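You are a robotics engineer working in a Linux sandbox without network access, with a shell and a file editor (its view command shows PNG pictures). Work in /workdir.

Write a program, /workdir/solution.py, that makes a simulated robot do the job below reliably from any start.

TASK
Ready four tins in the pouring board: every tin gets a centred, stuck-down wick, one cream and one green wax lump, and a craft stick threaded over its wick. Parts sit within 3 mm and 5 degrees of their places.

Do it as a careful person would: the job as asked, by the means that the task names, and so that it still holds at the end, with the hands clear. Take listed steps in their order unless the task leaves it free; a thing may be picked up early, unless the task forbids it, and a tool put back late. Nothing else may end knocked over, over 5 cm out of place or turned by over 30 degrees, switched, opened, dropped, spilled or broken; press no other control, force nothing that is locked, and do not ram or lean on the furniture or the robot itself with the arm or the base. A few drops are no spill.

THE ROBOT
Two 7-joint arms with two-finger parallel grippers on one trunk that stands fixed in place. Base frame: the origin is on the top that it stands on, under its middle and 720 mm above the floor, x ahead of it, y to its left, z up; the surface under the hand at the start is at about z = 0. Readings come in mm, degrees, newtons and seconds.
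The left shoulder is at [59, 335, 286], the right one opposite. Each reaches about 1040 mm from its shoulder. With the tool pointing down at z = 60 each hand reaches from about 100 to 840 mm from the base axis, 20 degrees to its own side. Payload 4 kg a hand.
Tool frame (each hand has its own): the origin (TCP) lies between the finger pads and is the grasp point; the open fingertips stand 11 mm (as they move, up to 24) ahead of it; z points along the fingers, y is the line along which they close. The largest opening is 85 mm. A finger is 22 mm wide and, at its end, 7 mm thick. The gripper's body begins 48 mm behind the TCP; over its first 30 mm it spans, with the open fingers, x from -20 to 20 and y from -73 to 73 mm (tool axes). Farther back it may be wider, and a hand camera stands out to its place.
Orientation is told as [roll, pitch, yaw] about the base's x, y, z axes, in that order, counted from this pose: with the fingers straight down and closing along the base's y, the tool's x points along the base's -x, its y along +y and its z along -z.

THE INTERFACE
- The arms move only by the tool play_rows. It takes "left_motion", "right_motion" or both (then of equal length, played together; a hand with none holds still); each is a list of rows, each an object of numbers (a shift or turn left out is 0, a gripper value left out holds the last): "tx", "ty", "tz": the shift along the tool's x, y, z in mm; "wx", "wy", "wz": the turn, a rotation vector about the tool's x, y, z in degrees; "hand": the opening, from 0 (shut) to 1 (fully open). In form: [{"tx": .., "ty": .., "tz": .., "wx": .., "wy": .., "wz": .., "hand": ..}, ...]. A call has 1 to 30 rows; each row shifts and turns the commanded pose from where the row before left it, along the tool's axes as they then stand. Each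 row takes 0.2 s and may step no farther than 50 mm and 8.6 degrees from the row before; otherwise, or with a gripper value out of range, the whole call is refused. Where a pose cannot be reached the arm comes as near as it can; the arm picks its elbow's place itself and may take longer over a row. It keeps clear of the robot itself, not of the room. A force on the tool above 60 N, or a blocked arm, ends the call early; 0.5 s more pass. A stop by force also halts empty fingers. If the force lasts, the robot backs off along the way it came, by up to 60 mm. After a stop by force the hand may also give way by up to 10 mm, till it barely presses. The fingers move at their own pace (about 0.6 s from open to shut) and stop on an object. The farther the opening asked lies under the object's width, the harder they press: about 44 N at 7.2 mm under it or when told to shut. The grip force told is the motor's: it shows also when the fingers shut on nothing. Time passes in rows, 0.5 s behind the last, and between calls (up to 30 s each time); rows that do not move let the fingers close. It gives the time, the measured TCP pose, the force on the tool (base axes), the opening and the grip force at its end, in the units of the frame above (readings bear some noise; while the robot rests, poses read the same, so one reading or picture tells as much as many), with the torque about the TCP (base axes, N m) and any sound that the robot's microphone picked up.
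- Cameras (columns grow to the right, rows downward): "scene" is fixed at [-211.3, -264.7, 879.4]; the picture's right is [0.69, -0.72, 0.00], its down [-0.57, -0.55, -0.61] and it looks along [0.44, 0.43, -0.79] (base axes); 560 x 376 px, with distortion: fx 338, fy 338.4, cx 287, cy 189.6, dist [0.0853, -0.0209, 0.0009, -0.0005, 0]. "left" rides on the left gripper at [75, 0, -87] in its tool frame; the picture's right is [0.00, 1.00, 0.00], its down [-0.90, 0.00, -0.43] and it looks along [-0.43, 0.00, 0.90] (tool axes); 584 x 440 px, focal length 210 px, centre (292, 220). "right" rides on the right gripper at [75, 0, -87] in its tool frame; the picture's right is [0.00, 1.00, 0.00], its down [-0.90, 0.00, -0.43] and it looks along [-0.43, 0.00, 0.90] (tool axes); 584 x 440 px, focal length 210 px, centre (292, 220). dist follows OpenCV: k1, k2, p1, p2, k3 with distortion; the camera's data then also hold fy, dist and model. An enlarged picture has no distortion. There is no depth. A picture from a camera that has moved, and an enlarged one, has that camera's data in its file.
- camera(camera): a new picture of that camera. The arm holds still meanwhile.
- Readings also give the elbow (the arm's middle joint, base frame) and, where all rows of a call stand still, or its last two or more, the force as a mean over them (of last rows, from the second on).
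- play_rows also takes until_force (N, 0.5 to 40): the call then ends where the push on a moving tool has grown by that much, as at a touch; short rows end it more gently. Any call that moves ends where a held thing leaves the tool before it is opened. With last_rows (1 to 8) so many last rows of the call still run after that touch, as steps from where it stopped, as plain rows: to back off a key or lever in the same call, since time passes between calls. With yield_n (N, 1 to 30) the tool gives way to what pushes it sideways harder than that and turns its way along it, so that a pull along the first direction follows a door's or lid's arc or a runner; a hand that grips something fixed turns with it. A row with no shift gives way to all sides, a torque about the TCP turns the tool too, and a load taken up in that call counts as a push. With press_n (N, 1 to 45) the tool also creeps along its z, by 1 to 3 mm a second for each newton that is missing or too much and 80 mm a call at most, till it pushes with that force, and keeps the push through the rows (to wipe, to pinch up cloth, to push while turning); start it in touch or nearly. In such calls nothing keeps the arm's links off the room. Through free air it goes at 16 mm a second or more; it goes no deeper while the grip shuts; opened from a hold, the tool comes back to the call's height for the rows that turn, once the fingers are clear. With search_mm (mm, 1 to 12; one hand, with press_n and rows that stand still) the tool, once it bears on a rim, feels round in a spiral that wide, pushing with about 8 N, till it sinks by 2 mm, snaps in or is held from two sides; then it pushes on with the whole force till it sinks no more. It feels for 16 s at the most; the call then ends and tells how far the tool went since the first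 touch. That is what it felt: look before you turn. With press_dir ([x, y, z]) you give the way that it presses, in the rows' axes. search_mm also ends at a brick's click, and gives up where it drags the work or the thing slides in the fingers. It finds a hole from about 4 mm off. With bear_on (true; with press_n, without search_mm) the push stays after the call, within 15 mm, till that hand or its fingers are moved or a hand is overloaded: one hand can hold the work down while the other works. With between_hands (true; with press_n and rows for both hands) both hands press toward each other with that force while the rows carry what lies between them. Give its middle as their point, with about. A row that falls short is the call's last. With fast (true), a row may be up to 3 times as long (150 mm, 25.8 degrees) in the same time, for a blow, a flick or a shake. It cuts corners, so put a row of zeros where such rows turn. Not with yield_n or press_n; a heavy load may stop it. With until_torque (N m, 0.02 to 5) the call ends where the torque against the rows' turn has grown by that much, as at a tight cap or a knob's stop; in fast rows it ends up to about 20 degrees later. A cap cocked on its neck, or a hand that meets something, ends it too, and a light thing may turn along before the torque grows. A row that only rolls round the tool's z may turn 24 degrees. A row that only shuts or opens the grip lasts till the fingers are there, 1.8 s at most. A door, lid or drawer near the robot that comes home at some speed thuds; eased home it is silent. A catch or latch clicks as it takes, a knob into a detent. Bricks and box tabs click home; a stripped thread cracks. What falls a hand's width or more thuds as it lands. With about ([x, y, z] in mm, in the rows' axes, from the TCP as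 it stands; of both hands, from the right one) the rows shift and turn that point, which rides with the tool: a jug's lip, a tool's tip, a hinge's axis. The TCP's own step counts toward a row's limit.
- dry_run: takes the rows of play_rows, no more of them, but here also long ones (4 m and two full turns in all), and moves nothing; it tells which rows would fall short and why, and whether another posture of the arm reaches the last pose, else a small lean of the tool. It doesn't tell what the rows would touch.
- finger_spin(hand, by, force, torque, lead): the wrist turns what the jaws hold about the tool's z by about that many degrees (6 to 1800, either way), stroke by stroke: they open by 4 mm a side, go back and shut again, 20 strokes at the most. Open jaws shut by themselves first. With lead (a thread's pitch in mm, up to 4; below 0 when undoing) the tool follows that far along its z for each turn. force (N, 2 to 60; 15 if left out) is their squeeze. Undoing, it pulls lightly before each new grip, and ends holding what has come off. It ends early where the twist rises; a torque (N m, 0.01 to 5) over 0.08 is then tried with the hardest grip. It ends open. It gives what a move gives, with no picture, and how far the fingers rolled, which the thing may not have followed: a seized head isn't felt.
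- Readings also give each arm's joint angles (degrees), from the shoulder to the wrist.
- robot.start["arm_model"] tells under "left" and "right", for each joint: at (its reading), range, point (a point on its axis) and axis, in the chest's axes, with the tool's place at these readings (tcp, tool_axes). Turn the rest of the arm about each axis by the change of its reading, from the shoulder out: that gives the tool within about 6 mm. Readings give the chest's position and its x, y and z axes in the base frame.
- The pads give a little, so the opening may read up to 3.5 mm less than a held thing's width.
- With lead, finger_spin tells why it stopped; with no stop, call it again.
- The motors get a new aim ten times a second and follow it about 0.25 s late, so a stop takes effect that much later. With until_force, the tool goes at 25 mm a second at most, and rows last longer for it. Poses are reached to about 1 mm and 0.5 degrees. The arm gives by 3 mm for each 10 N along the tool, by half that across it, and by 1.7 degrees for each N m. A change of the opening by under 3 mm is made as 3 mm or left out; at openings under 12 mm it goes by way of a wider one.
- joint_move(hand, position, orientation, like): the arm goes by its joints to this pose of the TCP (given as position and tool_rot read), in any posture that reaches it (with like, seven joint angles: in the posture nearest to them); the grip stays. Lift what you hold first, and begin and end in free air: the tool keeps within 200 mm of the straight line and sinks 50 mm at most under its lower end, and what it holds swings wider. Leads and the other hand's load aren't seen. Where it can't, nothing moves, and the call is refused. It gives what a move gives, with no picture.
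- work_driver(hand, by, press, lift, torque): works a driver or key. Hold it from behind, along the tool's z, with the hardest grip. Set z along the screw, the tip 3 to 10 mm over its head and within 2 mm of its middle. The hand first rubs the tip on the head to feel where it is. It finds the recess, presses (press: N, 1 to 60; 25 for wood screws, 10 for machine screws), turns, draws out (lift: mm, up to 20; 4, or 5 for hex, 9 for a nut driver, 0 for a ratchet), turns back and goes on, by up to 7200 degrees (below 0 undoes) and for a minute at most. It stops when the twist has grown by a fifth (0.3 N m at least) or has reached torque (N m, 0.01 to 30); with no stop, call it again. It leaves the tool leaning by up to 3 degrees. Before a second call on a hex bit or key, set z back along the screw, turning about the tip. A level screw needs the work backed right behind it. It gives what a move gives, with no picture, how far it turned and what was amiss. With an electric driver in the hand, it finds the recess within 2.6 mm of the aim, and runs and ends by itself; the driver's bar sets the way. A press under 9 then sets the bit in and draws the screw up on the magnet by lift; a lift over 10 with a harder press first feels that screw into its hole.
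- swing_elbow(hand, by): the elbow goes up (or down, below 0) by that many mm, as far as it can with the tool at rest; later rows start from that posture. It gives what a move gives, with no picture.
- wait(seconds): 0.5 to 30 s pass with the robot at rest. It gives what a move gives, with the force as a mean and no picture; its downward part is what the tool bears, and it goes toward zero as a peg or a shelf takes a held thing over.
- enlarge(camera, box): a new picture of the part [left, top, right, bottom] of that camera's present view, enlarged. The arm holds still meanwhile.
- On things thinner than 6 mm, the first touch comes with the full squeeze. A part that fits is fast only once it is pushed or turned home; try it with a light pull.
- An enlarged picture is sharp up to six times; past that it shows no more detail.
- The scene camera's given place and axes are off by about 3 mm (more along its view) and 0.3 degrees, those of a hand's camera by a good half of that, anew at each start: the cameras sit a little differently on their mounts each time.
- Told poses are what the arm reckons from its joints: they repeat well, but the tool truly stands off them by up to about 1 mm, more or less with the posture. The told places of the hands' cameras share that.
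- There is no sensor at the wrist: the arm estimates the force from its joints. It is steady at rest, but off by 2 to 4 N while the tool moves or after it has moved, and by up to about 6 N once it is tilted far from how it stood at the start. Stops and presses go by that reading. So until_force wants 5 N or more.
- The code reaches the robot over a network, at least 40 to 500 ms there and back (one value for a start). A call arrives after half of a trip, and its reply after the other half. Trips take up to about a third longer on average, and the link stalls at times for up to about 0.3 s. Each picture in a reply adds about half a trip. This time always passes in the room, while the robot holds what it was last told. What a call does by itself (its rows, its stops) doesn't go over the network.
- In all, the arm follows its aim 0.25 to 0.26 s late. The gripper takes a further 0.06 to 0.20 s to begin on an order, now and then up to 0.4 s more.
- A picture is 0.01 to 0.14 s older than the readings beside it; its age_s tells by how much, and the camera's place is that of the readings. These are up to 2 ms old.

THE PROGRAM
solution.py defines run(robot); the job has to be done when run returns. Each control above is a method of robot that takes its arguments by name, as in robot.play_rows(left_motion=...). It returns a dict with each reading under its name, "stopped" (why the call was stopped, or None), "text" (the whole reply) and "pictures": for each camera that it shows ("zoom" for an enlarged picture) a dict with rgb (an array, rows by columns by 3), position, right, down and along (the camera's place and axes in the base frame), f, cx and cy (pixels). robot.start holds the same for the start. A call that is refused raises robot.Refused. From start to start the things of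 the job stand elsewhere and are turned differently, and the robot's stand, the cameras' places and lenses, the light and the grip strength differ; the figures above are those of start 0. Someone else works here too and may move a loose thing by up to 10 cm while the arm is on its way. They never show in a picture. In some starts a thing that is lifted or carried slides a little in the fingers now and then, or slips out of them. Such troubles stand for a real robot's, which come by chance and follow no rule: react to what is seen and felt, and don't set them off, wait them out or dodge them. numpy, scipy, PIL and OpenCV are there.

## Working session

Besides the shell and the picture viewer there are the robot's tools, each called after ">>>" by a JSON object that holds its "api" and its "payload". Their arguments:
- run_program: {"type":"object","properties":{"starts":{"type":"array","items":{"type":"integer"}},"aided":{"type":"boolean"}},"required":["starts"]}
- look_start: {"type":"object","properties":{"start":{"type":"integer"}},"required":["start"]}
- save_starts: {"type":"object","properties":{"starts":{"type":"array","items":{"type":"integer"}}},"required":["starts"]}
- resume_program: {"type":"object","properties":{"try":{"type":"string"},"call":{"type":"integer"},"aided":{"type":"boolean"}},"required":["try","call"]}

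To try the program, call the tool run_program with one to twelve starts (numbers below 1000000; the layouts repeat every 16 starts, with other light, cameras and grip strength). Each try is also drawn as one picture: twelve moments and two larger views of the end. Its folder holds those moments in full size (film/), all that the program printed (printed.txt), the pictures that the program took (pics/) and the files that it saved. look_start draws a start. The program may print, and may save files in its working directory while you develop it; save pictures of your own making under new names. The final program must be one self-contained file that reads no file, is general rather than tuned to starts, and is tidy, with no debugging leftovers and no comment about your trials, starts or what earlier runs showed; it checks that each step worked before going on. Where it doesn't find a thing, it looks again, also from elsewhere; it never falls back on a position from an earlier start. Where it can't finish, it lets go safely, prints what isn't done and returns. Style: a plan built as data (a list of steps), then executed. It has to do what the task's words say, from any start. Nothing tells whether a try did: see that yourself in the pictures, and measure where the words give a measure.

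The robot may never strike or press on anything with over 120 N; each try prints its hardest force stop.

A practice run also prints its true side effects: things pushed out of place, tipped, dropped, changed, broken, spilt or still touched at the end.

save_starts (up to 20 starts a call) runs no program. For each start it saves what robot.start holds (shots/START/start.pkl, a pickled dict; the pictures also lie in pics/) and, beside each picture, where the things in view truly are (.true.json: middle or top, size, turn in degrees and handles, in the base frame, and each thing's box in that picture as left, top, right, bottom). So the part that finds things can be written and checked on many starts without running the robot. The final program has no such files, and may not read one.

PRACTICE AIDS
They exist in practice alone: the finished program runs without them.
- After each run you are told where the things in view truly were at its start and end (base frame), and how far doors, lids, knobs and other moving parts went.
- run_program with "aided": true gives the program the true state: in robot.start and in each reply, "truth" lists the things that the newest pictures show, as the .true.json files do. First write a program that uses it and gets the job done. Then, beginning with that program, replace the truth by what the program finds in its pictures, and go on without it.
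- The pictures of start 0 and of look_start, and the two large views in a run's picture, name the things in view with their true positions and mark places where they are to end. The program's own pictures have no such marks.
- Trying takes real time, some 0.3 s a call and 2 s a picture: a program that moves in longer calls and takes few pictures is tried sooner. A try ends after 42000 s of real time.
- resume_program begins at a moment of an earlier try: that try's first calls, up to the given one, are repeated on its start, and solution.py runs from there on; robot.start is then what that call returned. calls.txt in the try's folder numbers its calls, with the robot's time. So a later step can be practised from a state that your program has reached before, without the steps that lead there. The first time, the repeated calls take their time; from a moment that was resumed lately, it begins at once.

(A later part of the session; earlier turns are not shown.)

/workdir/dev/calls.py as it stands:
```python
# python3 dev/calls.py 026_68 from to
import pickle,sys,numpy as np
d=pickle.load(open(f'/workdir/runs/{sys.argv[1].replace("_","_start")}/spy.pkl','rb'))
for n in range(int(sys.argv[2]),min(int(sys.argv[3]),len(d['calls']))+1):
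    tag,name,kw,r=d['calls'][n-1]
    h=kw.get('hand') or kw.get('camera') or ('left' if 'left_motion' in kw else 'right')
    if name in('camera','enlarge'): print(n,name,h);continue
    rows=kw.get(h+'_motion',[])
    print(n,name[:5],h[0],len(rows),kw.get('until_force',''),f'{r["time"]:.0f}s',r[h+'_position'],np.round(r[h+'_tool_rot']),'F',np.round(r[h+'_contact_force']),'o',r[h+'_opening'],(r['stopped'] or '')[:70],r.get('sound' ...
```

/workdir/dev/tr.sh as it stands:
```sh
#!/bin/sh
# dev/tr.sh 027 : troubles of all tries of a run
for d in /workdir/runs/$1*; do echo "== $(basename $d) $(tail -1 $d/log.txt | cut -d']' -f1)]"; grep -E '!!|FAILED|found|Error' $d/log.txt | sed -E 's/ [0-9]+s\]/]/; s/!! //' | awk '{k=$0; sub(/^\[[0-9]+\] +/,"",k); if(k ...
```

```bash
cd /workdir; grep -v -E "board \[|measure 2 True|took|hold" runs/033*/log.txt | sed -E 's/ +/ /g' | cut -c1-150 | tail -70
```

```text
[0 780s] 20 tin 4, green lump
[15 806s] let go [545.7 479.8 -0.1 -0.2 0.2 90. ]
[17 809s] !! tin 4, green lump: the green lump was set down for a better grip
[39 852s] let go [-0.1 -0.1 -0.4 0. 0. 0.1]
[44 860s] inspected [ 0.7 0.1 -1.1] 0.75
[44 860s] 21 tin 1, contents checked
[46 864s] inspected [-0.1 0.1 0. ] 1.0
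[48 865s] inspected [ 0.3 0.1 -1.2] 0.72
[50 866s] inspected [ 0.5 0.1 -0.1] 0.75
[50 866s] 22 tin 2, contents checked
[52 868s] inspected [-1. -0.3 0. ] 1.0
[54 870s] inspected [1.1 0.4 0.3] 0.78
[56 871s] inspected [ 0.3 -0.1 -0.8] 0.89
[56 871s] 23 tin 3, contents checked
[58 872s] inspected [-0.8 -0.5 0. ] 1.0
[60 874s] inspected [0.7 0.2 0.1] 0.78
[62 875s] inspected [0.9 0.7 0.7] 0.84
[62 875s] 24 tin 4, contents checked
[64 876s] inspected [-1.2 -0.1 0. ] 0.75
[66 878s] inspected [0.8 0.1 0.6] 0.75
[68 879s] inspected [0.6 0.7 2. ] 0.78
[68 879s] 25 tin 1, stick
[86 911s] let go [ 0.2 0.4 0.5 -0. 0.2 179.9]
[90 915s] inspected [ 0.3 -0.4 0. ] 0.9
[90 915s] 26 tin 2, stick
[108 941s] let go [ -0.2 1.3 0.7 0.2 -0.2 -179.9]
[112 945s] inspected [-0.5 0.8 0.2] 0.88
[112 945s] 27 tin 3, stick
[130 971s] let go [ -0.3 0.1 0.4 0.2 0. -179.8]
[134 975s] inspected [-1.2 0.7 0.2] 0.83
[134 975s] 28 tin 4, stick
[152 1003s] let go [ 0. 1.3 0.5 -0.2 0.2 -179.9]
[156 1008s] inspected [0.2 0.9 0.1] 0.85
[156 1008s] 29 tin 1, wick secured
[158 1010s] inspected [ 0.3 -0.4 0. ] 0.91
[170 1026s] inspected [ 0.3 -0.4 0.1] 0.92
[170 1026s] 30 tin 2, wick secured
[172 1028s] inspected [-0.3 0.8 0.1] 0.92
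[184 1043s] inspected [-0.4 0.8 0.2] 0.91
[184 1043s] 31 tin 3, wick secured
[186 1045s] inspected [-1.1 0.7 0.2] 0.82
[198 1060s] inspected [-1.5 0.7 0.2] 0.8
[198 1060s] 32 tin 4, wick secured
[200 1062s] inspected [0.2 0.9 0.1] 0.91
[212 1078s] inspected [0.3 1. 0.1] 0.93
[231 1118s] TILT found [(1.1, 0), (1.5, 0), (1.3, 0), (0.8, 0)]
[232 1123s] left [-0.69, -0.64, 0.18, -0.05, -0.09, -0.21]
[232 1123s] right [0.0, 0.0, 0.0, 0.0, 0.0, 0.0]
```

>>> {"api": "run_program", "payload": {"starts": [80,82,85,87,88,89,90,91,92,93,94,95], "aided": true}}

```text
start 80: the program ran to its end; ended at 1161 s after 607 calls; force stops 0; side effects: none; picture: runs/034_start80/film.png
truly, at the start (base frame, mm): pouring board middle [521.0, 112.0, 9.0], turned -15.0 degrees; small gold tin middle [133.0, 421.0, 20.0], turned -128.0 degrees; sticky-footed wick middle [101.0, -23.0, 37.0], turned 15.0 degrees; soy wax lump middle [375.0, 516.0, 15.0], turned -88.0 degrees; green wax lump middle [336.0, 650.0, 9.0], turned 132.0 degrees; drilled craft stick middle [431.0, -57.0, 15.0], turned -60.0 degrees; small gold tin middle [166.0, 244.0, 20.0], turned 22.0 degrees; sticky-footed wick middle [113.0, -68.0, 37.0], turned 15.0 degrees; soy wax lump middle [434.0, 355.0, 9.0], turned -87.0 degrees; green wax lump middle [167.0, 588.0, 9.0], turned 108.0 degrees; drilled craft stick middle [455.0, -99.0, 15.0], turned -60.0 degrees; small gold tin middle [287.0, 152.0, 20.0], turned -23.0 degrees; sticky-footed wick middle [125.0, -112.0, 37.0], turned 15.0 degrees; soy wax lump middle [479.0, 350.0, 9.0], turned -80.0 degrees; drilled craft stick middle [479.0, -140.0, 15.0], turned -60.0 degrees; small gold tin middle [328.0, 254.0, 20.0], turned -51.0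 degrees
truly, at the end (base frame, mm): pouring board middle [511.0, 106.0, 9.0], turned -17.0 degrees; small gold tin middle [402.0, 140.0, 28.0], turned -160.0 degrees; sticky-footed wick middle [101.0, -23.0, 37.0], turned 15.0 degrees; soy wax lump middle [489.0, 109.0, 20.0], turned 162.0 degrees; drilled craft stick middle [402.0, 138.0, 49.0], turned -17.0 degrees; small gold tin middle [475.0, 118.0, 28.0], turned -40.0 degrees; sticky-footed wick middle [402.0, 140.0, 44.0], turned 36.0 degrees; green wax lump middle [459.0, 118.0, 20.0], turned -17.0 degrees; drilled craft stick middle [455.0, -99.0, 15.0], turned -60.0 degrees; small gold tin middle [548.0, 96.0, 28.0], turned -70.0 degrees; sticky-footed wick middle [475.0, 118.0, 45.0], turned 39.0 degrees; soy wax lump middle [415.0, 130.0, 19.0], turned -109.0 degrees; drilled craft stick middle [547.0, 95.0, 49.0], turned -17.0 degrees; small gold tin middle [620.0, 74.0, 28.0], turned -113.0 degrees; soy wax lump middle [377.0, 387.0, 9.0], turned -105.0 degrees; green wax lump middle [389.0, 131.0, 19.0], turned 104.0 degrees

start 82: the program ran to its end; ended at 1116 s after 622 calls; force stops 0; side effects: none; picture: runs/034_start82/film.png
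truly, at the start (base frame, mm): pouring board middle [271.0, 374.0, 9.0], turned 48.0 degrees; small gold tin middle [433.0, 253.0, 20.0], turned -30.0 degrees; sticky-footed wick middle [260.0, 180.0, 37.0], turned -51.0 degrees; soy wax lump middle [684.0, 699.0, 9.0], turned 23.0 degrees; green wax lump middle [354.0, 330.0, 9.0], turned -104.0 degrees; drilled craft stick middle [390.0, 50.0, 15.0], turned -136.0 degrees; small gold tin middle [584.0, 748.0, 20.0], turned -122.0 degrees; sticky-footed wick middle [224.0, 151.0, 37.0], turned -51.0 degrees; soy wax lump middle [606.0, 453.0, 9.0], turned 139.0 degrees; green wax lump middle [584.0, 581.0, 9.0], turned -132.0 degrees; drilled craft stick middle [355.0, 17.0, 15.0], turned -136.0 degrees; small gold tin middle [412.0, 141.0, 20.0], turned -169.0 degrees; sticky-footed wick middle [188.0, 122.0, 37.0], turned -51.0 degrees; soy wax lump middle [516.0, 461.0, 9.0], turned 77.0 degrees; green wax lump middle [702.0, 358.0, 9.0], turned 99.0 degrees; drilled craft stick middle [321.0, -16.0, 15.0], turned -136.0 degrees
truly, at the end (base frame, mm): pouring board middle [256.0, 342.0, 9.0], turned 50.0 degrees; small gold tin middle [231.0, 313.0, 28.0], turned -70.0 degrees; sticky-footed wick middle [330.0, 428.0, 45.0], turned -45.0 degrees; soy wax lump middle [684.0, 699.0, 9.0], turned 23.0 degrees; green wax lump middle [245.0, 320.0, 20.0], turned -133.0 degrees; drilled craft stick middle [390.0, 50.0, 15.0], turned -136.0 degrees; small gold tin middle [330.0, 428.0, 28.0], turned -163.0 degrees; sticky-footed wick middle [224.0, 151.0, 37.0], turned -51.0 degrees; soy wax lump middle [325.0, 413.0, 20.0], turned -34.0 degrees; green wax lump middle [344.0, 436.0, 20.0], turned -45.0 degrees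; drilled craft stick middle [330.0, 427.0, 49.0], turned -130.0 degrees; small gold tin middle [182.0, 254.0, 30.0], turned -74.0 degrees; sticky-footed wick middle [231.0, 313.0, 45.0], turned -61.0 degrees; green wax lump middle [702.0, 358.0, 9.0], turned 99.0 degrees; drilled craft stick middle [321.0, -16.0, 15.0], turned -136.0 degrees; small gold tin middle [280.0, 370.0, 32.0], turned 21.0 degrees

start 85: the program ran to its end; ended at 1480 s after 758 calls; force stops 1, the hardest at 63 N; side effects: pour tin is still touched; pour tin is still touched; picture: runs/034_start85/film.png
truly, at the start (base frame, mm): pouring board middle [456.0, 387.0, 9.0], turned 31.0 degrees; small gold tin middle [471.0, 594.0, 20.0], turned -48.0 degrees; sticky-footed wick middle [235.0, 251.0, 37.0], turned -17.0 degrees; soy wax lump middle [798.0, 645.0, 15.0], turned -51.0 degrees; green wax lump middle [803.0, 564.0, 15.0], turned -123.0 degrees; drilled craft stick middle [439.0, 107.0, 15.0], turned -138.0 degrees; small gold tin middle [627.0, 532.0, 20.0], turned -112.0 degrees; sticky-footed wick middle [221.0, 207.0, 37.0], turned -17.0 degrees; soy wax lump middle [692.0, 321.0, 9.0], turned -59.0 degrees; green wax lump middle [575.0, 598.0, 9.0], turned -115.0 degrees; drilled craft stick middle [403.0, 75.0, 15.0], turned -138.0 degrees; small gold tin middle [749.0, 524.0, 20.0], turned -33.0 degrees; sticky-footed wick middle [208.0, 163.0, 37.0], turned -17.0 degrees; soy wax lump middle [941.0, 660.0, 9.0], turned 117.0 degrees; green wax lump middle [681.0, 444.0, 9.0], turned 75.0 degrees; drilled craft stick middle [367.0, 43.0, 15.0], turned -138.0 degrees
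truly, at the end (base frame, mm): pouring board middle [456.0, 387.0, 9.0], turned 31.0 degrees; small gold tin middle [423.0, 367.0, 28.0], turned -93.0 degrees; sticky-footed wick middle [194.0, 117.0, 37.0], turned 9.0 degrees; soy wax lump middle [798.0, 645.0, 15.0], turned -51.0 degrees; green wax lump middle [803.0, 564.0, 15.0], turned -123.0 degrees; drilled craft stick middle [439.0, 107.0, 15.0], turned -138.0 degrees; small gold tin middle [360.0, 329.0, 29.0], turned -83.0 degrees; soy wax lump middle [692.0, 321.0, 9.0], turned -59.0 degrees; green wax lump middle [575.0, 598.0, 9.0], turned -115.0 degrees; drilled craft stick middle [403.0, 75.0, 15.0], turned -138.0 degrees; small gold tin middle [488.0, 406.0, 28.0], turned 13.0 degrees; sticky-footed wick middle [423.0, 368.0, 44.0], turned -17.0 degrees; soy wax lump middle [941.0, 660.0, 9.0], turned 117.0 degrees; green wax lump middle [681.0, 444.0, 9.0], turned 75.0 degrees; drilled craft stick middle [367.0, 43.0, 15.0], turned -138.0 degrees; small gold tin middle [554.0, 445.0, 28.0], turned -62.0 degrees
CRASH

start 87: the program ran to its end; ended at 971 s after 630 calls; force stops 0; side effects: none; picture: runs/034_start87/film.png
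truly, at the start (base frame, mm): pouring board middle [514.0, 52.0, 9.0], turned -37.0 degrees; small gold tin middle [400.0, 418.0, 20.0], turned 170.0 degrees; sticky-footed wick middle [204.0, 274.0, 37.0], turned -59.0 degrees; soy wax lump middle [464.0, 347.0, 9.0], turned 37.0 degrees; green wax lump middle [699.0, 423.0, 9.0], turned -132.0 degrees; drilled craft stick middle [280.0, 136.0, 15.0], turned -140.0 degrees; small gold tin middle [657.0, 239.0, 20.0], turned -72.0 degrees; sticky-footed wick middle [164.0, 250.0, 37.0], turned -59.0 degrees; soy wax lump middle [687.0, 488.0, 9.0], turned 38.0 degrees; green wax lump middle [643.0, 433.0, 9.0], turned -175.0 degrees; drilled craft stick middle [243.0, 105.0, 15.0], turned -140.0 degrees; small gold tin middle [535.0, 363.0, 20.0], turned -139.0 degrees; sticky-footed wick middle [125.0, 226.0, 37.0], turned -59.0 degrees; soy wax lump middle [510.0, 479.0, 9.0], turned -49.0 degrees; green wax lump middle [529.0, 172.0, 9.0], turned -151.0 degrees; drilled craft stick middle [206.0, 74.0, 15.0], turned -140.0 degrees
truly, at the end (base frame, mm): pouring board middle [414.0, -48.0, 9.0], turned -45.0 degrees; small gold tin middle [495.0, -129.0, 28.0], turned 140.0 degrees; sticky-footed wick middle [204.0, 274.0, 37.0], turned -59.0 degrees; soy wax lump middle [464.0, 347.0, 9.0], turned 37.0 degrees; green wax lump middle [318.0, 38.0, 19.0], turned -132.0 degrees; drilled craft stick middle [280.0, 136.0, 15.0], turned -140.0 degrees; small gold tin middle [441.0, -75.0, 28.0], turned -116.0 degrees; sticky-footed wick middle [441.0, -75.0, 45.0], turned 3.0 degrees; soy wax lump middle [327.0, 17.0, 19.0], turned 163.0 degrees; green wax lump middle [643.0, 433.0, 9.0], turned -175.0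 degrees; drilled craft stick middle [243.0, 105.0, 15.0], turned -140.0 degrees; small gold tin middle [387.0, -21.0, 28.0], turned 144.0 degrees; sticky-footed wick middle [334.0, 32.0, 44.0], turned 17.0 degrees; soy wax lump middle [510.0, 479.0, 9.0], turned -49.0 degrees; drilled craft stick middle [333.0, 31.0, 49.0], turned -45.0 degrees; small gold tin middle [334.0, 33.0, 28.0], turned 34.0 degrees

start 88: the program ran to its end; ended at 1360 s after 908 calls; force stops 0; side effects: none; picture: runs/034_start88/film.png
truly, at the start (base frame, mm): pouring board middle [319.0, 97.0, 9.0], turned -95.0 degrees; small gold tin middle [452.0, 45.0, 20.0], turned -40.0 degrees; sticky-footed wick middle [174.0, -101.0, 37.0], turned 8.0 degrees; soy wax lump middle [420.0, 234.0, 9.0], turned -162.0 degrees; green wax lump middle [276.0, 426.0, 9.0], turned 99.0 degrees; drilled craft stick middle [407.0, -132.0, 15.0], turned -92.0 degrees; small gold tin middle [199.0, 351.0, 20.0], turned -171.0 degrees; sticky-footed wick middle [180.0, -147.0, 37.0], turned 8.0 degrees; soy wax lump middle [547.0, 218.0, 9.0], turned -37.0 degrees; green wax lump middle [485.0, 411.0, 9.0], turned -91.0 degrees; drilled craft stick middle [406.0, -180.0, 15.0], turned -92.0 degrees; small gold tin middle [155.0, 587.0, 20.0], turned -3.0 degrees; sticky-footed wick middle [187.0, -192.0, 37.0], turned 8.0 degrees; soy wax lump middle [76.0, 148.0, 9.0], turned -147.0 degrees; green wax lump middle [346.0, 405.0, 9.0], turned 172.0 degrees; drilled craft stick middle [404.0, -228.0, 15.0], turned -92.0 degrees
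truly, at the end (base frame, mm): pouring board middle [320.0, 98.0, 9.0], turned -95.0 degrees; small gold tin middle [310.0, -15.0, 28.0], turned -74.0 degrees; sticky-footed wick middle [323.0, 136.0, 45.0], turned 46.0 degrees; green wax lump middle [339.0, 225.0, 20.0], turned -16.0 degrees; drilled craft stick middle [317.0, 60.0, 49.0], turned -95.0 degrees; small gold tin middle [323.0, 136.0, 28.0], turned 154.0 degrees; soy wax lump middle [335.0, 125.0, 20.0], turned 49.0 degrees; drilled craft stick middle [311.0, -15.0, 49.0], turned -95.0 degrees; small gold tin middle [330.0, 212.0, 28.0], turned -158.0 degrees; soy wax lump middle [331.0, 195.0, 20.0], turned -94.0 degrees; green wax lump middle [337.0, 145.0, 20.0], turned 139.0 degrees; drilled craft stick middle [323.0, 136.0, 49.0], turned -96.0 degrees; small gold tin middle [317.0, 60.0, 28.0], turned 24.0 degrees; sticky-footed wick middle [331.0, 211.0, 45.0], turned 31.0 degrees; drilled craft stick middle [330.0, 211.0, 49.0], turned -96.0 degrees

start 89: the program ran to its end; ended at 1134 s after 663 calls; force stops 0; side effects: none; picture: runs/034_start89/film.png
truly, at the start (base frame, mm): pouring board middle [310.0, 293.0, 9.0], turned -90.0 degrees; small gold tin middle [413.0, 652.0, 20.0], turned 142.0 degrees; sticky-footed wick middle [203.0, 112.0, 37.0], turned 5.0 degrees; soy wax lump middle [446.0, 558.0, 9.0], turned -26.0 degrees; green wax lump middle [517.0, 452.0, 9.0], turned 2.0 degrees; drilled craft stick middle [471.0, 68.0, 15.0], turned -123.0 degrees; small gold tin middle [371.0, 549.0, 20.0], turned -100.0 degrees; sticky-footed wick middle [207.0, 66.0, 37.0], turned 5.0 degrees; soy wax lump middle [273.0, 855.0, 9.0], turned 6.0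 degrees; green wax lump middle [220.0, 433.0, 9.0], turned 83.0 degrees; drilled craft stick middle [446.0, 27.0, 15.0], turned -123.0 degrees; small gold tin middle [118.0, 435.0, 20.0], turned 139.0 degrees; sticky-footed wick middle [210.0, 20.0, 37.0], turned 5.0 degrees; soy wax lump middle [413.0, 724.0, 9.0], turned -136.0 degrees; green wax lump middle [289.0, 614.0, 8.0], turned 172.0 degrees; drilled craft stick middle [420.0, -13.0, 15.0], turned -123.0 degrees
truly, at the end (base frame, mm): pouring board middle [311.0, 293.0, 9.0], turned -89.0 degrees; small gold tin middle [313.0, 179.0, 28.0], turned 53.0 degrees; sticky-footed wick middle [310.0, 405.0, 44.0], turned 78.0 degrees; soy wax lump middle [316.0, 391.0, 19.0], turned -81.0 degrees; drilled craft stick middle [313.0, 331.0, 49.0], turned -89.0 degrees; small gold tin middle [312.0, 255.0, 28.0], turned 140.0 degrees; sticky-footed wick middle [312.0, 330.0, 45.0], turned 65.0 degrees; soy wax lump middle [328.0, 329.0, 20.0], turned -6.0 degrees; green wax lump middle [317.0, 421.0, 19.0], turned 90.0 degrees; drilled craft stick middle [313.0, 257.0, 49.0], turned -89.0 degrees; small gold tin middle [310.0, 406.0, 28.0], turned 169.0 degrees; sticky-footed wick middle [313.0, 178.0, 44.0], turned 65.0 degrees; drilled craft stick middle [315.0, 179.0, 49.0], turned -89.0 degrees; small gold tin middle [311.0, 331.0, 28.0], turned -76.0 degrees; sticky-footed wick middle [312.0, 256.0, 45.0], turned 52.0 degrees; green wax lump middle [317.0, 346.0, 20.0], turned 179.0 degrees

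start 90: the program ran to its end; ended at 1168 s after 704 calls; force stops 1, the hardest at 60 N; side effects: none; picture: runs/034_start90/film.png
truly, at the start (base frame, mm): pouring board middle [325.0, 199.0, 9.0], turned -86.0 degrees; small gold tin middle [475.0, 205.0, 20.0], turned 57.0 degrees; sticky-footed wick middle [198.0, -42.0, 37.0], turned -31.0 degrees; soy wax lump middle [201.0, 246.0, 9.0], turned -34.0 degrees; green wax lump middle [402.0, 745.0, 9.0], turned 91.0 degrees; drilled craft stick middle [366.0, -36.0, 15.0], turned -65.0 degrees; small gold tin middle [355.0, 509.0, 20.0], turned 20.0 degrees; sticky-footed wick middle [174.0, -82.0, 37.0], turned -31.0 degrees; green wax lump middle [184.0, 404.0, 9.0], turned 80.0 degrees; drilled craft stick middle [387.0, -80.0, 15.0], turned -65.0 degrees; small gold tin middle [40.0, 563.0, 20.0], turned -142.0 degrees; sticky-footed wick middle [151.0, -122.0, 37.0], turned -31.0 degrees; soy wax lump middle [457.0, 592.0, 9.0], turned -111.0 degrees; green wax lump middle [446.0, 356.0, 9.0], turned 85.0 degrees; drilled craft stick middle [408.0, -123.0, 15.0], turned -65.0 degrees; small gold tin middle [263.0, 460.0, 20.0], turned -8.0 degrees
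truly, at the end (base frame, mm): pouring board middle [327.0, 198.0, 9.0], turned -86.0 degrees; small gold tin middle [334.0, 85.0, 28.0], turned 0.0 degrees; soy wax lump middle [325.0, 296.0, 19.0], turned 93.0 degrees; drilled craft stick middle [336.0, 85.0, 49.0], turned -86.0 degrees; small gold tin middle [330.0, 160.0, 28.0], turned -7.0 degrees; soy wax lump middle [331.0, 221.0, 20.0], turned 96.0 degrees; green wax lump middle [325.0, 327.0, 19.0], turned -177.0 degrees; drilled craft stick middle [332.0, 160.0, 49.0], turned -87.0 degrees; small gold tin middle [321.0, 312.0, 28.0], turned -108.0 degrees; sticky-footed wick middle [327.0, 236.0, 45.0], turned 27.0 degrees; soy wax lump middle [344.0, 150.0, 20.0], turned -121.0 degrees; drilled craft stick middle [327.0, 236.0, 49.0], turned -87.0 degrees; small gold tin middle [325.0, 236.0, 28.0], turned -34.0 degrees; sticky-footed wick middle [322.0, 312.0, 44.0], turned 68.0 degrees; green wax lump middle [332.0, 251.0, 20.0], turned 174.0 degrees; drilled craft stick middle [323.0, 312.0, 49.0], turned -87.0 degrees

start 91: the program ran to its end; ended at 2130 s after 869 calls; force stops 0; side effects: none; picture: runs/034_start91/film.png
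truly, at the start (base frame, mm): pouring board middle [278.0, 37.0, 9.0], turned -5.0 degrees; small gold tin middle [287.0, 257.0, 20.0], turned 129.0 degrees; sticky-footed wick middle [204.0, -136.0, 37.0], turned -24.0 degrees; soy wax lump middle [6.0, 397.0, 9.0], turned 82.0 degrees; green wax lump middle [265.0, 326.0, 9.0], turned 25.0 degrees; drilled craft stick middle [440.0, -108.0, 15.0], turned -117.0 degrees; small gold tin middle [49.0, 208.0, 20.0], turned -166.0 degrees; sticky-footed wick middle [185.0, -178.0, 37.0], turned -24.0 degrees; green wax lump middle [261.0, 448.0, 9.0], turned -167.0 degrees; drilled craft stick middle [418.0, -150.0, 15.0], turned -117.0 degrees; small gold tin middle [17.0, 498.0, 20.0], turned 26.0 degrees; sticky-footed wick middle [166.0, -220.0, 37.0], turned -24.0 degrees; soy wax lump middle [382.0, 629.0, 9.0], turned -127.0 degrees; green wax lump middle [403.0, 298.0, 9.0], turned -173.0 degrees; drilled craft stick middle [396.0, -193.0, 15.0], turned -117.0 degrees; small gold tin middle [281.0, 163.0, 20.0], turned -16.0 degrees
truly, at the end (base frame, mm): pouring board middle [278.0, 38.0, 9.0], turned -5.0 degrees; small gold tin middle [315.0, 35.0, 28.0], turned 91.0 degrees; soy wax lump middle [6.0, 397.0, 9.0], turned 82.0 degrees; drilled craft stick middle [165.0, 48.0, 49.0], turned 175.0 degrees; small gold tin middle [164.0, 47.0, 28.0], turned -110.0 degrees; green wax lump middle [149.0, 44.0, 19.0], turned 176.0 degrees; drilled craft stick middle [315.0, 34.0, 49.0], turned 175.0 degrees; small gold tin middle [240.0, 41.0, 28.0], turned -39.0 degrees; sticky-footed wick middle [240.0, 41.0, 45.0], turned 48.0 degrees; drilled craft stick middle [396.0, -193.0, 15.0], turned -117.0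 degrees; small gold tin middle [391.0, 28.0, 28.0], turned -51.0 degrees; sticky-footed wick middle [164.0, 47.0, 44.0], turned -47.0 degrees; soy wax lump middle [178.0, 39.0, 19.0], turned 164.0 degrees; green wax lump middle [299.0, 31.0, 20.0], turned 88.0 degrees; drilled craft stick middle [390.0, 27.0, 49.0], turned 175.0 degrees

start 92: the program ran to its end; ended at 1307 s after 653 calls; force stops 0; side effects: none; picture: runs/034_start92/film.png
truly, at the start (base frame, mm): pouring board middle [400.0, 31.0, 9.0], turned -175.0 degrees; small gold tin middle [202.0, 357.0, 20.0], turned -98.0 degrees; sticky-footed wick middle [262.0, -95.0, 37.0], turned -11.0 degrees; soy wax lump middle [459.0, 528.0, 9.0], turned -168.0 degrees; green wax lump middle [409.0, 376.0, 9.0], turned -6.0 degrees; drilled craft stick middle [426.0, -83.0, 15.0], turned -110.0 degrees; small gold tin middle [296.0, 352.0, 20.0], turned 143.0 degrees; sticky-footed wick middle [253.0, -140.0, 37.0], turned -11.0 degrees; soy wax lump middle [264.0, 421.0, 9.0], turned -77.0 degrees; green wax lump middle [428.0, 569.0, 11.0], turned 177.0 degrees; drilled craft stick middle [410.0, -129.0, 15.0], turned -110.0 degrees; small gold tin middle [301.0, 234.0, 20.0], turned -128.0 degrees; sticky-footed wick middle [244.0, -185.0, 37.0], turned -11.0 degrees; green wax lump middle [463.0, 371.0, 9.0], turned -69.0 degrees; drilled craft stick middle [394.0, -174.0, 15.0], turned -110.0 degrees; small gold tin middle [432.0, 196.0, 20.0], turned 159.0 degrees
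truly, at the end (base frame, mm): pouring board middle [404.0, 34.0, 9.0], turned -174.0 degrees; small gold tin middle [518.0, 45.0, 28.0], turned 179.0 degrees; sticky-footed wick middle [366.0, 31.0, 44.0], turned -21.0 degrees; soy wax lump middle [275.0, 28.0, 20.0], turned -95.0 degrees; green wax lump middle [409.0, 376.0, 9.0], turned -6.0 degrees; drilled craft stick middle [426.0, -83.0, 15.0], turned -110.0 degrees; small gold tin middle [441.0, 37.0, 33.0], turned 105.0 degrees; sticky-footed wick middle [444.0, 37.0, 49.0], turned -6.0 degrees; green wax lump middle [428.0, 569.0, 11.0], turned 177.0 degrees; drilled craft stick middle [410.0, -129.0, 15.0], turned -110.0 degrees; small gold tin middle [366.0, 30.0, 28.0], turned -122.0 degrees; sticky-footed wick middle [291.0, 22.0, 45.0], turned -34.0 degrees; green wax lump middle [463.0, 371.0, 9.0], turned -69.0 degrees; drilled craft stick middle [394.0, -174.0, 15.0], turned -110.0 degrees; small gold tin middle [291.0, 22.0, 28.0], turned -165.0 degrees; sticky-footed wick middle [518.0, 45.0, 44.0], turned -99.0 degrees

start 93: the program ran to its end; ended at 1308 s after 738 calls; force stops 0; side effects: none; picture: runs/034_start93/film.png
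truly, at the start (base frame, mm): pouring board middle [427.0, 279.0, 9.0], turned -18.0 degrees; small gold tin middle [66.0, 669.0, 20.0], turned -115.0 degrees; sticky-footed wick middle [244.0, 102.0, 37.0], turned -20.0 degrees; soy wax lump middle [99.0, 494.0, 9.0], turned 105.0 degrees; green wax lump middle [454.0, 854.0, 9.0], turned 22.0 degrees; drilled craft stick middle [367.0, 49.0, 15.0], turned -72.0 degrees; small gold tin middle [175.0, 326.0, 20.0], turned -52.0 degrees; sticky-footed wick middle [228.0, 59.0, 37.0], turned -20.0 degrees; soy wax lump middle [321.0, 713.0, 15.0], turned -128.0 degrees; green wax lump middle [322.0, 579.0, 9.0], turned 88.0 degrees; drilled craft stick middle [381.0, 3.0, 15.0], turned -72.0 degrees; small gold tin middle [439.0, 506.0, 20.0], turned -20.0 degrees; sticky-footed wick middle [212.0, 16.0, 37.0], turned -20.0 degrees; soy wax lump middle [351.0, 438.0, 9.0], turned -13.0 degrees; green wax lump middle [353.0, 475.0, 9.0], turned -51.0 degrees; drilled craft stick middle [396.0, -43.0, 15.0], turned -72.0 degrees
truly, at the end (base frame, mm): pouring board middle [426.0, 274.0, 9.0], turned -17.0 degrees; small gold tin middle [389.0, 284.0, 28.0], turned -162.0 degrees; sticky-footed wick middle [317.0, 306.0, 44.0], turned 7.0 degrees; soy wax lump middle [326.0, 322.0, 19.0], turned 54.0 degrees; green wax lump middle [377.0, 295.0, 19.0], turned -109.0 degrees; drilled craft stick middle [390.0, 286.0, 49.0], turned -17.0 degrees; small gold tin middle [317.0, 307.0, 28.0], turned -84.0 degrees; drilled craft stick middle [463.0, 263.0, 49.0], turned -17.0 degrees; small gold tin middle [535.0, 241.0, 28.0], turned -79.0 degrees; sticky-footed wick middle [390.0, 284.0, 44.0], turned 6.0 degrees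; green wax lump middle [304.0, 317.0, 19.0], turned 163.0 degrees; drilled craft stick middle [317.0, 308.0, 49.0], turned -17.0 degrees; small gold tin middle [462.0, 262.0, 28.0], turned -27.0 degrees; soy wax lump middle [406.0, 287.0, 19.0], turned -8.0 degrees; drilled craft stick middle [534.0, 241.0, 49.0], turned -17.0 degrees

start 94: the program ran to its end; ended at 1204 s after 709 calls; force stops 0; side effects: none; picture: runs/034_start94/film.png
truly, at the start (base frame, mm): pouring board middle [503.0, 129.0, 9.0], turned -57.0 degrees; small gold tin middle [683.0, 431.0, 20.0], turned -147.0 degrees; sticky-footed wick middle [254.0, 219.0, 37.0], turned -65.0 degrees; soy wax lump middle [440.0, 609.0, 9.0], turned 99.0 degrees; green wax lump middle [742.0, 565.0, 15.0], turned 173.0 degrees; drilled craft stick middle [331.0, 23.0, 15.0], turned -149.0 degrees; small gold tin middle [412.0, 409.0, 20.0], turned 137.0 degrees; sticky-footed wick middle [213.0, 200.0, 37.0], turned -65.0 degrees; soy wax lump middle [679.0, 161.0, 9.0], turned -81.0 degrees; green wax lump middle [613.0, 614.0, 9.0], turned -64.0 degrees; drilled craft stick middle [289.0, -2.0, 15.0], turned -149.0 degrees; small gold tin middle [474.0, 539.0, 20.0], turned 120.0 degrees; sticky-footed wick middle [171.0, 180.0, 37.0], turned -65.0 degrees; soy wax lump middle [871.0, 556.0, 15.0], turned -76.0 degrees; green wax lump middle [581.0, 460.0, 9.0], turned 43.0 degrees; drilled craft stick middle [248.0, -26.0, 15.0], turned -149.0 degrees
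truly, at the end (base frame, mm): pouring board middle [505.0, 129.0, 9.0], turned -57.0 degrees; small gold tin middle [526.0, 97.0, 28.0], turned 141.0 degrees; soy wax lump middle [530.0, 81.0, 20.0], turned 32.0 degrees; green wax lump middle [431.0, 234.0, 19.0], turned -58.0 degrees; drilled craft stick middle [444.0, 224.0, 49.0], turned -57.0 degrees; small gold tin middle [567.0, 33.0, 28.0], turned 49.0 degrees; sticky-footed wick middle [445.0, 225.0, 44.0], turned -76.0 degrees; soy wax lump middle [491.0, 146.0, 19.0], turned -59.0 degrees; green wax lump middle [469.0, 156.0, 19.0], turned 6.0 degrees; drilled craft stick middle [484.0, 161.0, 49.0], turned -58.0 degrees; small gold tin middle [444.0, 226.0, 28.0], turned 78.0 degrees; sticky-footed wick middle [527.0, 97.0, 45.0], turned 60.0 degrees; soy wax lump middle [450.0, 210.0, 19.0], turned -58.0 degrees; drilled craft stick middle [566.0, 33.0, 49.0], turned -57.0 degrees; small gold tin middle [485.0, 162.0, 28.0], turned -36.0 degrees; sticky-footed wick middle [486.0, 161.0, 44.0], turned -93.0 degrees

start 95: the program ran to its end; ended at 970 s after 704 calls; force stops 1, the hardest at 60 N; side effects: none; picture: runs/034_start95/film.png
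truly, at the start (base frame, mm): pouring board middle [403.0, 174.0, 9.0], turned -55.0 degrees; small gold tin middle [507.0, 292.0, 20.0], turned -78.0 degrees; sticky-footed wick middle [209.0, 212.0, 37.0], turned -45.0 degrees; soy wax lump middle [731.0, 347.0, 9.0], turned 171.0 degrees; green wax lump middle [553.0, 367.0, 9.0], turned 48.0 degrees; drilled craft stick middle [312.0, 45.0, 15.0], turned -124.0 degrees; small gold tin middle [261.0, 395.0, 20.0], turned -25.0 degrees; sticky-footed wick middle [177.0, 180.0, 37.0], turned -45.0 degrees; soy wax lump middle [863.0, 486.0, 9.0], turned 67.0 degrees; green wax lump middle [300.0, 482.0, 9.0], turned 70.0 degrees; drilled craft stick middle [285.0, 5.0, 15.0], turned -124.0 degrees; small gold tin middle [653.0, 324.0, 20.0], turned -163.0 degrees; sticky-footed wick middle [144.0, 147.0, 37.0], turned -45.0 degrees; soy wax lump middle [843.0, 616.0, 9.0], turned -99.0 degrees; green wax lump middle [684.0, 405.0, 9.0], turned 154.0 degrees; drilled craft stick middle [258.0, -35.0, 15.0], turned -124.0 degrees
truly, at the end (base frame, mm): pouring board middle [406.0, 174.0, 9.0], turned -55.0 degrees; small gold tin middle [384.0, 205.0, 28.0], turned -88.0 degrees; sticky-footed wick middle [429.0, 141.0, 45.0], turned -79.0 degrees; soy wax lump middle [462.0, 66.0, 19.0], turned 154.0 degrees; green wax lump middle [458.0, 88.0, 19.0], turned -145.0 degrees; drilled craft stick middle [340.0, 266.0, 49.0], turned -54.0 degrees; small gold tin middle [341.0, 267.0, 28.0], turned -50.0 degrees; sticky-footed wick middle [384.0, 205.0, 44.0], turned -64.0 degrees; soy wax lump middle [387.0, 189.0, 19.0], turned 121.0 degrees; green wax lump middle [327.0, 275.0, 19.0], turned 36.0 degrees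; drilled craft stick middle [383.0, 205.0, 49.0], turned -55.0 degrees; small gold tin middle [428.0, 143.0, 28.0], turned 124.0 degrees; sticky-footed wick middle [341.0, 266.0, 44.0], turned -59.0 degrees; soy wax lump middle [349.0, 253.0, 19.0], turned -55.0 degrees; green wax lump middle [370.0, 213.0, 19.0], turned -137.0 degrees; drilled craft stick middle [427.0, 141.0, 49.0], turned -55.0 degrees
```

```bash
cd /workdir; awk 'NR%6==2' /tmp/mon.txt | head; dev/tr.sh 034; python3 dev/score.py 034
```

```text
07:01:15 1503 3.06 25
07:13:15 2136 0.79 25
07:25:15 1842 0.81 17
07:37:15 594 0.01 3
== 034_start80 [607 1161s]
[40]   found [1, 4, 4, 4, 4, 4]
[80] tin 1, pressed home: the right arm fell short [90] [100] [102] [111] [114] [124] [127]
[127] FAILED tin 1, pressed home
[237] FAILED tin 1, wick
[303] FAILED tin 1, cream lump
[373] FAILED tin 1, green lump
[456] FAILED tin 1, contents checked
[474] FAILED tin 1, stick
[540] FAILED tin 1, wick secured
[605] TILT found [('stick', 22.0, 0.22), ('stick', 1.4, 0.95), (0.9, 0), (0.5, 0)]
== 034_start82 [621 1116s]
[35]   found [1, 4, 4, 4, 4, 4]
[80] tin 1, pressed home: the right arm fell short [82] [92] [104] [106] [117] [119] [130]
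[130] FAILED tin 1, pressed home
[196] tin 3, pressed home: the right arm was stopped: stopped in row 7 (right hand): the arm was blocked; the commanded pose is now the measured one [206] [216]
[226] tin 3, pressed home: the right arm fell short [228] [237] [239] [248]
[248] FAILED tin 3, pressed home
[250] tin 4, set in: the right arm fell short
[305] FAILED tin 1, wick
[327] FAILED tin 3, wick
[349] FAILED tin 1, cream lump
[366] tin 2, cream lump: the cream lump was set down for a better grip
[392] FAILED tin 3, cream lump
[420] FAILED tin 1, green lump
[447] FAILED tin 3, green lump
[473] FAILED tin 1, contents checked
[502] FAILED tin 3, contents checked
[510] FAILED tin 1, stick
[533] FAILED tin 3, stick
[558] FAILED tin 1, wick secured
[575] FAILED tin 3, wick secured
[619] TILT found [('stick', 24.3, 0.19), (0.3, 0), ('stick', 24.5, 0.22), (1.2, 0)]
== 034_start85 [758 1480s]
[31]   found [1, 4, 4, 4, 4, 4]
[192] tin 2, wick: the wick is not where it was seen
[236] tin 3, wick: the board is not where it was seen [275] [314] [352] [390] [428] [467] [506]
[506] FAILED tin 3, wick
[544] tin 4, wick: the board is not where it was seen [582] [608] [646]
[647] tin 4, wick: it slipped out of the fingers
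[669] tin 4, wick: the board is not where it was seen [707] [745]
[745] FAILED tin 4, wick
[750] tin 1, cream lump: no arm reaches that recess
[750] FAILED tin 1, cream lump
[750] tin 2, cream lump: no arm reaches that recess
[750] FAILED tin 2, cream lump
[750] FAILED tin 3, cream lump
[750] FAILED tin 4, cream lump
[750] FAILED tin 1, green lump
[750] FAILED tin 2, green lump
[750] FAILED tin 3, green lump
[750] FAILED tin 4, green lump
[750] FAILED tin 1, contents checked
[750] FAILED tin 2, contents checked
[750] FAILED tin 3, contents checked
[750] FAILED tin 4, contents checked
[750] FAILED tin 1, stick
[750] FAILED tin 2, stick
[750] FAILED tin 3, stick
[750] FAILED tin 4, stick
[750] FAILED tin 1, wick secured
[750] FAILED tin 2, wick secured
[750] FAILED tin 3, wick secured
[750] FAILED tin 4, wick secured
== 034_start87 [630 971s]
[36]   found [1, 4, 4, 5, 4, 4]
[127] tin 3, set in: the tin does not enter its recess
[137] tin 3, set in: something stands too near the tin
[170] tin 3, set in: the board is not where it was seen [208]
[238] tin 3, set in: the tin does not enter its recess [262] [286] [310]
[310] FAILED tin 3, set in
[310] FAILED tin 3, pressed home
[393] FAILED tin 3, wick
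[442] tin 2, cream lump: no arm reaches that recess
[442] FAILED tin 2, cream lump
[442] FAILED tin 3, cream lump
[492] FAILED tin 2, green lump
[492] FAILED tin 3, green lump
[524] FAILED tin 2, contents checked
[524] FAILED tin 3, contents checked
[553] FAILED tin 2, stick
[553] FAILED tin 3, stick
[591] FAILED tin 2, wick secured
[591] FAILED tin 3, wick secured
[628] TILT found [('stick', 26.9, 0.98), (1.0, 0), ('stick', 21.2, 0.25), (1.3, 0)]
== 034_start88 [908 1360s]
[38]   found [1, 4, 4, 4, 4, 4]
[81] tin 1, set in: the board is not where it was seen [119] [157] [195] [233]
[434] tin 3, wick: the wick is not where it was seen
[462] tin 4, wick: the wick is not where it was seen [466] [470] [474]
[906] TILT found [(1.3, 0), (1.7, 0), (0.7, 0), ('stick', 0.7, 0.98)]
== 034_start89 [663 1134s]
[35]   found [1, 4, 4, 4, 4, 4]
[445] tin 4, green lump: the green lump was set down for a better grip
[662] TILT found [(0.4, 0), ('stick', 1.8, 0.95), (1.1, 0), (1.1, 0)]
== 034_start90 [704 1168s]
[35]   found [1, 4, 4, 4, 4, 4]
[74] tin 1, pressed home: the left arm was stopped: stopped in row 13 (left hand): the force on the tool passed its limit at 60 N (the readings are from after the stop); 
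[182] tin 4, pressed home: the tin does not go home
[488] tin 4, green lump: the green lump was set down for a better grip
[703] TILT found [(1.4, 0), (1.2, 0), (1.8, 0), ('stick', 2.4, 0.96)]
== 034_start91 [869 2129s]
[64]   found [1, 4, 4, 7, 4, 4]
[249] tin 3, wick: the wick is not where it was seen
[276] tin 4, wick: the wick is not where it was seen
[332] tin 2, cream lump: the cream lump is not where it was seen
[349] tin 2, cream lump: the cream lump was set down for a better grip
[375] tin 3, cream lump: no cream lump can be reached
[424]   found [1, 4, 4, 7, 4, 4]
[428] tin 3, cream lump: the cream lump is not where it was seen
[428] tin 3, cream lump: no cream lump can be reached
[482]   found [1, 4, 4, 9, 4, 4]
[486] tin 3, cream lump: the cream lump is not where it was seen
[486] tin 3, cream lump: no cream lump can be reached
[538]   found [1, 4, 4, 9, 4, 4]
[544] tin 3, cream lump: the cream lump is not where it was seen
[544] tin 3, cream lump: no cream lump can be reached
[595]   found [1, 4, 4, 9, 4, 4]
[602] tin 3, cream lump: the cream lump does not lie as it was seen
[602] FAILED tin 3, cream lump
[621] tin 4, cream lump: the cream lump was set down for a better grip
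[693] FAILED tin 3, green lump
[729] FAILED tin 3, contents checked
[780] FAILED tin 3, stick
[830] FAILED tin 3, wick secured
[867] TILT found [(0.5, 0), (0.4, 0), (0.7, 0), ('stick', 0.9, 0.91)]
== 034_start92 [653 1307s]
[43]   found [1, 4, 4, 4, 4, 4]
[309] tin 2, cream lump: something stands too near the cream lump
[359] tin 4, cream lump: no cream lump can be reached
[396]   found [1, 4, 4, 4, 4, 4]
[396] tin 4, cream lump: no cream lump can be reached
[437]   found [1, 4, 4, 6, 4, 4]
[437] tin 4, cream lump: no cream lump can be reached
[481]   found [1, 4, 4, 8, 4, 4]
[481] tin 4, cream lump: no cream lump can be reached
[528]   found [1, 4, 4, 8, 4, 4]
[528] tin 4, cream lump: no cream lump can be reached
[578]   found [1, 8, 4, 8, 4, 4]
[578] tin 4, cream lump: no cream lump can be reached
[628]   found [1, 8, 4, 8, 4, 4]
[628] tin 4, cream lump: no arm reaches that recess
[628] FAILED tin 4, cream lump
[628] tin 1, green lump: no arm reaches that recess
[628] FAILED tin 1, green lump
[628] tin 2, green lump: no arm reaches that recess
[628] FAILED tin 2, green lump
[628] tin 3, green lump: no arm reaches that recess
[628] FAILED tin 3, green lump
[628] FAILED tin 4, green lump
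[628] FAILED tin 1, contents checked
[628] FAILED tin 2, contents checked
[628] FAILED tin 3, contents checked
[628] FAILED tin 4, contents checked
[628] FAILED tin 1, stick
[628] FAILED tin 2, stick
[628] FAILED tin 3, stick
[628] FAILED tin 4, stick
[628] FAILED tin 1, wick secured
[628] FAILED tin 2, wick secured
[628] FAILED tin 3, wick secured
[628] FAILED tin 4, wick secured
[651] TILT found [(1.0, 0), (0.9, 0), (1.2, 11), ('stick', 15.6, 0.13)]
== 034_start93 [738 1308s]
[38]   found [1, 4, 4, 4, 4, 4]
[152] tin 4, set in: the tin does not lie as it was seen
[170] tin 4, set in: the tin is not where it was seen
[202] tin 4, pressed home: the right arm fell short [212]
[378] tin 3, cream lump: the cream lump was set down for a better grip
[419] tin 4, cream lump: the cream lump was set down for a better grip
[737] TILT found [('stick', 0.5, 0.92), (1.3, 0), (0.7, 0), (0.8, 0)]
== 034_start94 [709 1204s]
[83]   found [1, 4, 4, 4, 4, 4]
[396] tin 4, cream lump: the cream lump was set down for a better grip
[707] TILT found [(0.4, 0), (1.2, 0), ('stick', 0.8, 0.96), (0.8, 0)]
== 034_start95 [704 970s]
[37]   found [1, 4, 4, 4, 4, 4]
[76] tin 1, pressed home: the left arm was stopped: stopped in row 15 (left hand): the force on the tool passed its limit at 60 N (the readings are from after the stop); 
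[308] tin 2, cream lump: the cream lump was set down for a better grip
[349] tin 3, cream lump: the cream lump was set down for a better grip
[390] tin 4, cream lump: the cream lump was set down for a better grip
[703] TILT found [('stick', 1.6, 0.94), (1.6, 0), (0.9, 0), (1.3, 0)]
034_start80 G0:? S1:? W3:? C3:? G3:? S3:?
034_start82 T0:[0.0, 0.0, 2.0, 0.0, 5.0] W0:? C0:? G0:? S0:? S1:? T2:[0.0, 0.0, 4.0, 0.0, 9.0] W2:? C2:? G2:? S2:?
034_start85 W0:? C0:? G0:? S0:? C1:? G1:? S1:? W2:? C2:? G2:? S2:? T3:? W3:? C3:? G3:? S3:?
034_start87 T0:? W0:? C0:? G0:? S0:? W1:? C1:? G1:? S1:? C2:? G2:? S2:? W3:? C3:? S3:?
034_start88 S0:? G2:? C3:?
034_start89 S0:? C1:? G1:? W2:? G2:[0.8, 1.0, -0.5, 15.0, 90.0] C3:?
034_start90 W0:? S0:? T1:? W1:? C1:? G1:? S1:? C3:?
034_start91 W0:? C0:? C1:? G1:? S1:? G2:? T3:? W3:? C3:? G3:? S3:?
034_start92 W0:? C0:? G0:? S0:? C1:? G1:? S1:? G2:? S2:? G3:? S3:?
034_start93 C1:? G2:? S3:?
034_start94 W1:? G2:? S2:? C3:?
034_start95 C2:? G2:? W3:? S3:?
lump radial 0.76 0.5
```

```bash
cd /workdir
sed -i "s/grep -E '!!|FAILED|found|Error' \$d\/log.txt/grep -E '!!|found|Error' \$d\/log.txt | grep -v 'better grip'/" dev/tr.sh
python3 dev/calls.py 034_80 76 81; python3 dev/calls.py 034_82 77 81;python3 dev/calls.py 034_82 193 197; grep -h "pressed \[" runs/034_start{90,95}/log.txt | sed -E 's/ +/ /g' | head -24 | paste - - -
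```

```text
76 joint r 0  180s [630.1, 82.6, 118.2] [   0.   -0. -136.] F [0. 1. 1.] o 0.0  
77 play_ r 2  182s [630.2, 82.3, 82.5] [   0.   -0. -135.] F [0. 1. 1.] o 0.0  
78 play_ r 8 12 184s [630.1, 82.2, 46.4] [   0.   -0. -135.] F [-0. -0. -0.] o 0.0  
79 play_ r 19  189s [629.4, 81.2, 34.4] [   0.    1. -135.] F [ 1.  1. 27.] o 0.0  
80 play_ r 8  191s [629.3, 81.1, 34.3] [   0.    1. -135.] F [-2. -2. 39.] o 0.0  
81 play_ r 1  194s [628.9, 81.0, 35.4] [   0.    1. -135.] F [0. 1. 1.] o 8.0  
77 play_ r 8 12 150s [197.1, 286.6, 46.4] [ -0.  10. -72.] F [-1. -2.  1.] o 0.0  
78 play_ r 18  155s [196.3, 285.0, 37.9] [  1.  11. -72.] F [-2. -6. 35.] o 0.0  
79 play_ r 6  156s [196.2, 284.8, 37.3] [  1.  11. -72.] F [-2. -6. 44.] o 0.0  
80 play_ r 5  158s [196.2, 284.8, 37.2] [  1.  11. -71.] F [-2. -8. 48.] o 0.0  
81 play_ r 1  160s [196.6, 283.8, 38.4] [  1.  11. -71.] F [-1. -1. -0.] o 8.0  
193 play_ r 2  351s [280.0, 378.0, 81.9] [   0.   10. -115.] F [-0. -0. -0.] o 0.0  
194 play_ r 8 12 354s [279.9, 377.7, 46.8] [   0.   10. -115.] F [0. 0. 0.] o 0.0  
195 play_ r 20  358s [280.5, 376.9, 38.4] [  -0.   11. -115.] F [-2. -4. 33.] o 0.0  
196 play_ r 7  361s [280.2, 376.1, 38.7] [  -0.   12. -115.] F [-0. -2.  2.] o 0.0 stopped in row 7 (right hand): the arm was blocked; the commanded pose 
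197 play_ r 1  362s [280.8, 376.9, 39.2] [  -0.   12. -115.] F [ 0. -1.  2.] o 8.0  
[83 162s] pressed [-1.6 1.8 -0.5] [-0.4 3.5 32.3]	[84 164s] pressed [-1.6 1.9 -0.5] [-2.9 3.6 46.3]	[114 211s] pressed [-0.9 0.3 -0.7] [-0.8 -0.5 31.5]
[115 213s] pressed [-0.9 0.3 -0.8] [-3.3 1.1 48.4]	[145 258s] pressed [-1.3 0.1 -0.8] [ 1.6 1.4 28.9]	[146 260s] pressed [-1.3 0.2 -1.2] [-0.2 1.2 48.1]
[177 320s] pressed [-1.2 -0. 2.3] [-0.5 2.2 40.1]	[178 322s] pressed [-1.3 -0. 2.2] [-0.2 2.5 51.1]	[179 323s] pressed [-1.3 -0. 2.1] [-0.8 2.5 56.8]
[180 325s] pressed [-1.3 -0. 2.1] [-0.8 2.5 56.8]	[181 326s] pressed [-1.3 -0. 2.1] [-0.8 2.7 56.6]	[191 343s] pressed [-2. 0.4 -0.7] [ 1.5 1.6 29.4]
[192 345s] pressed [-2.1 0.4 -0.9] [ 0.6 0. 46.3]	[85 140s] pressed [-2.1 1.4 0. ] [-2.9 1.9 33.5]	[86 142s] pressed [-2.1 1.4 -0.2] [-4.6 4.3 46.8]
[116 182s] pressed [-1.1 -0.1 -0.1] [-3.3 0.8 31.1]	[117 184s] pressed [-1.2 -0.1 -0.3] [-4.9 2.7 46.5]	[147 222s] pressed [-1.4 0.5 -0.1] [-0.6 0.2 32.3]
[148 224s] pressed [-1.4 0.5 -0.3] [-2.6 0.2 46. ]	[178 268s] pressed [-0.9 -0. -0.4] [-2.3 0. 32.7]	[179 270s] pressed [-0.9 -0. -0.6] [-3.4 2.4 48.9]
```

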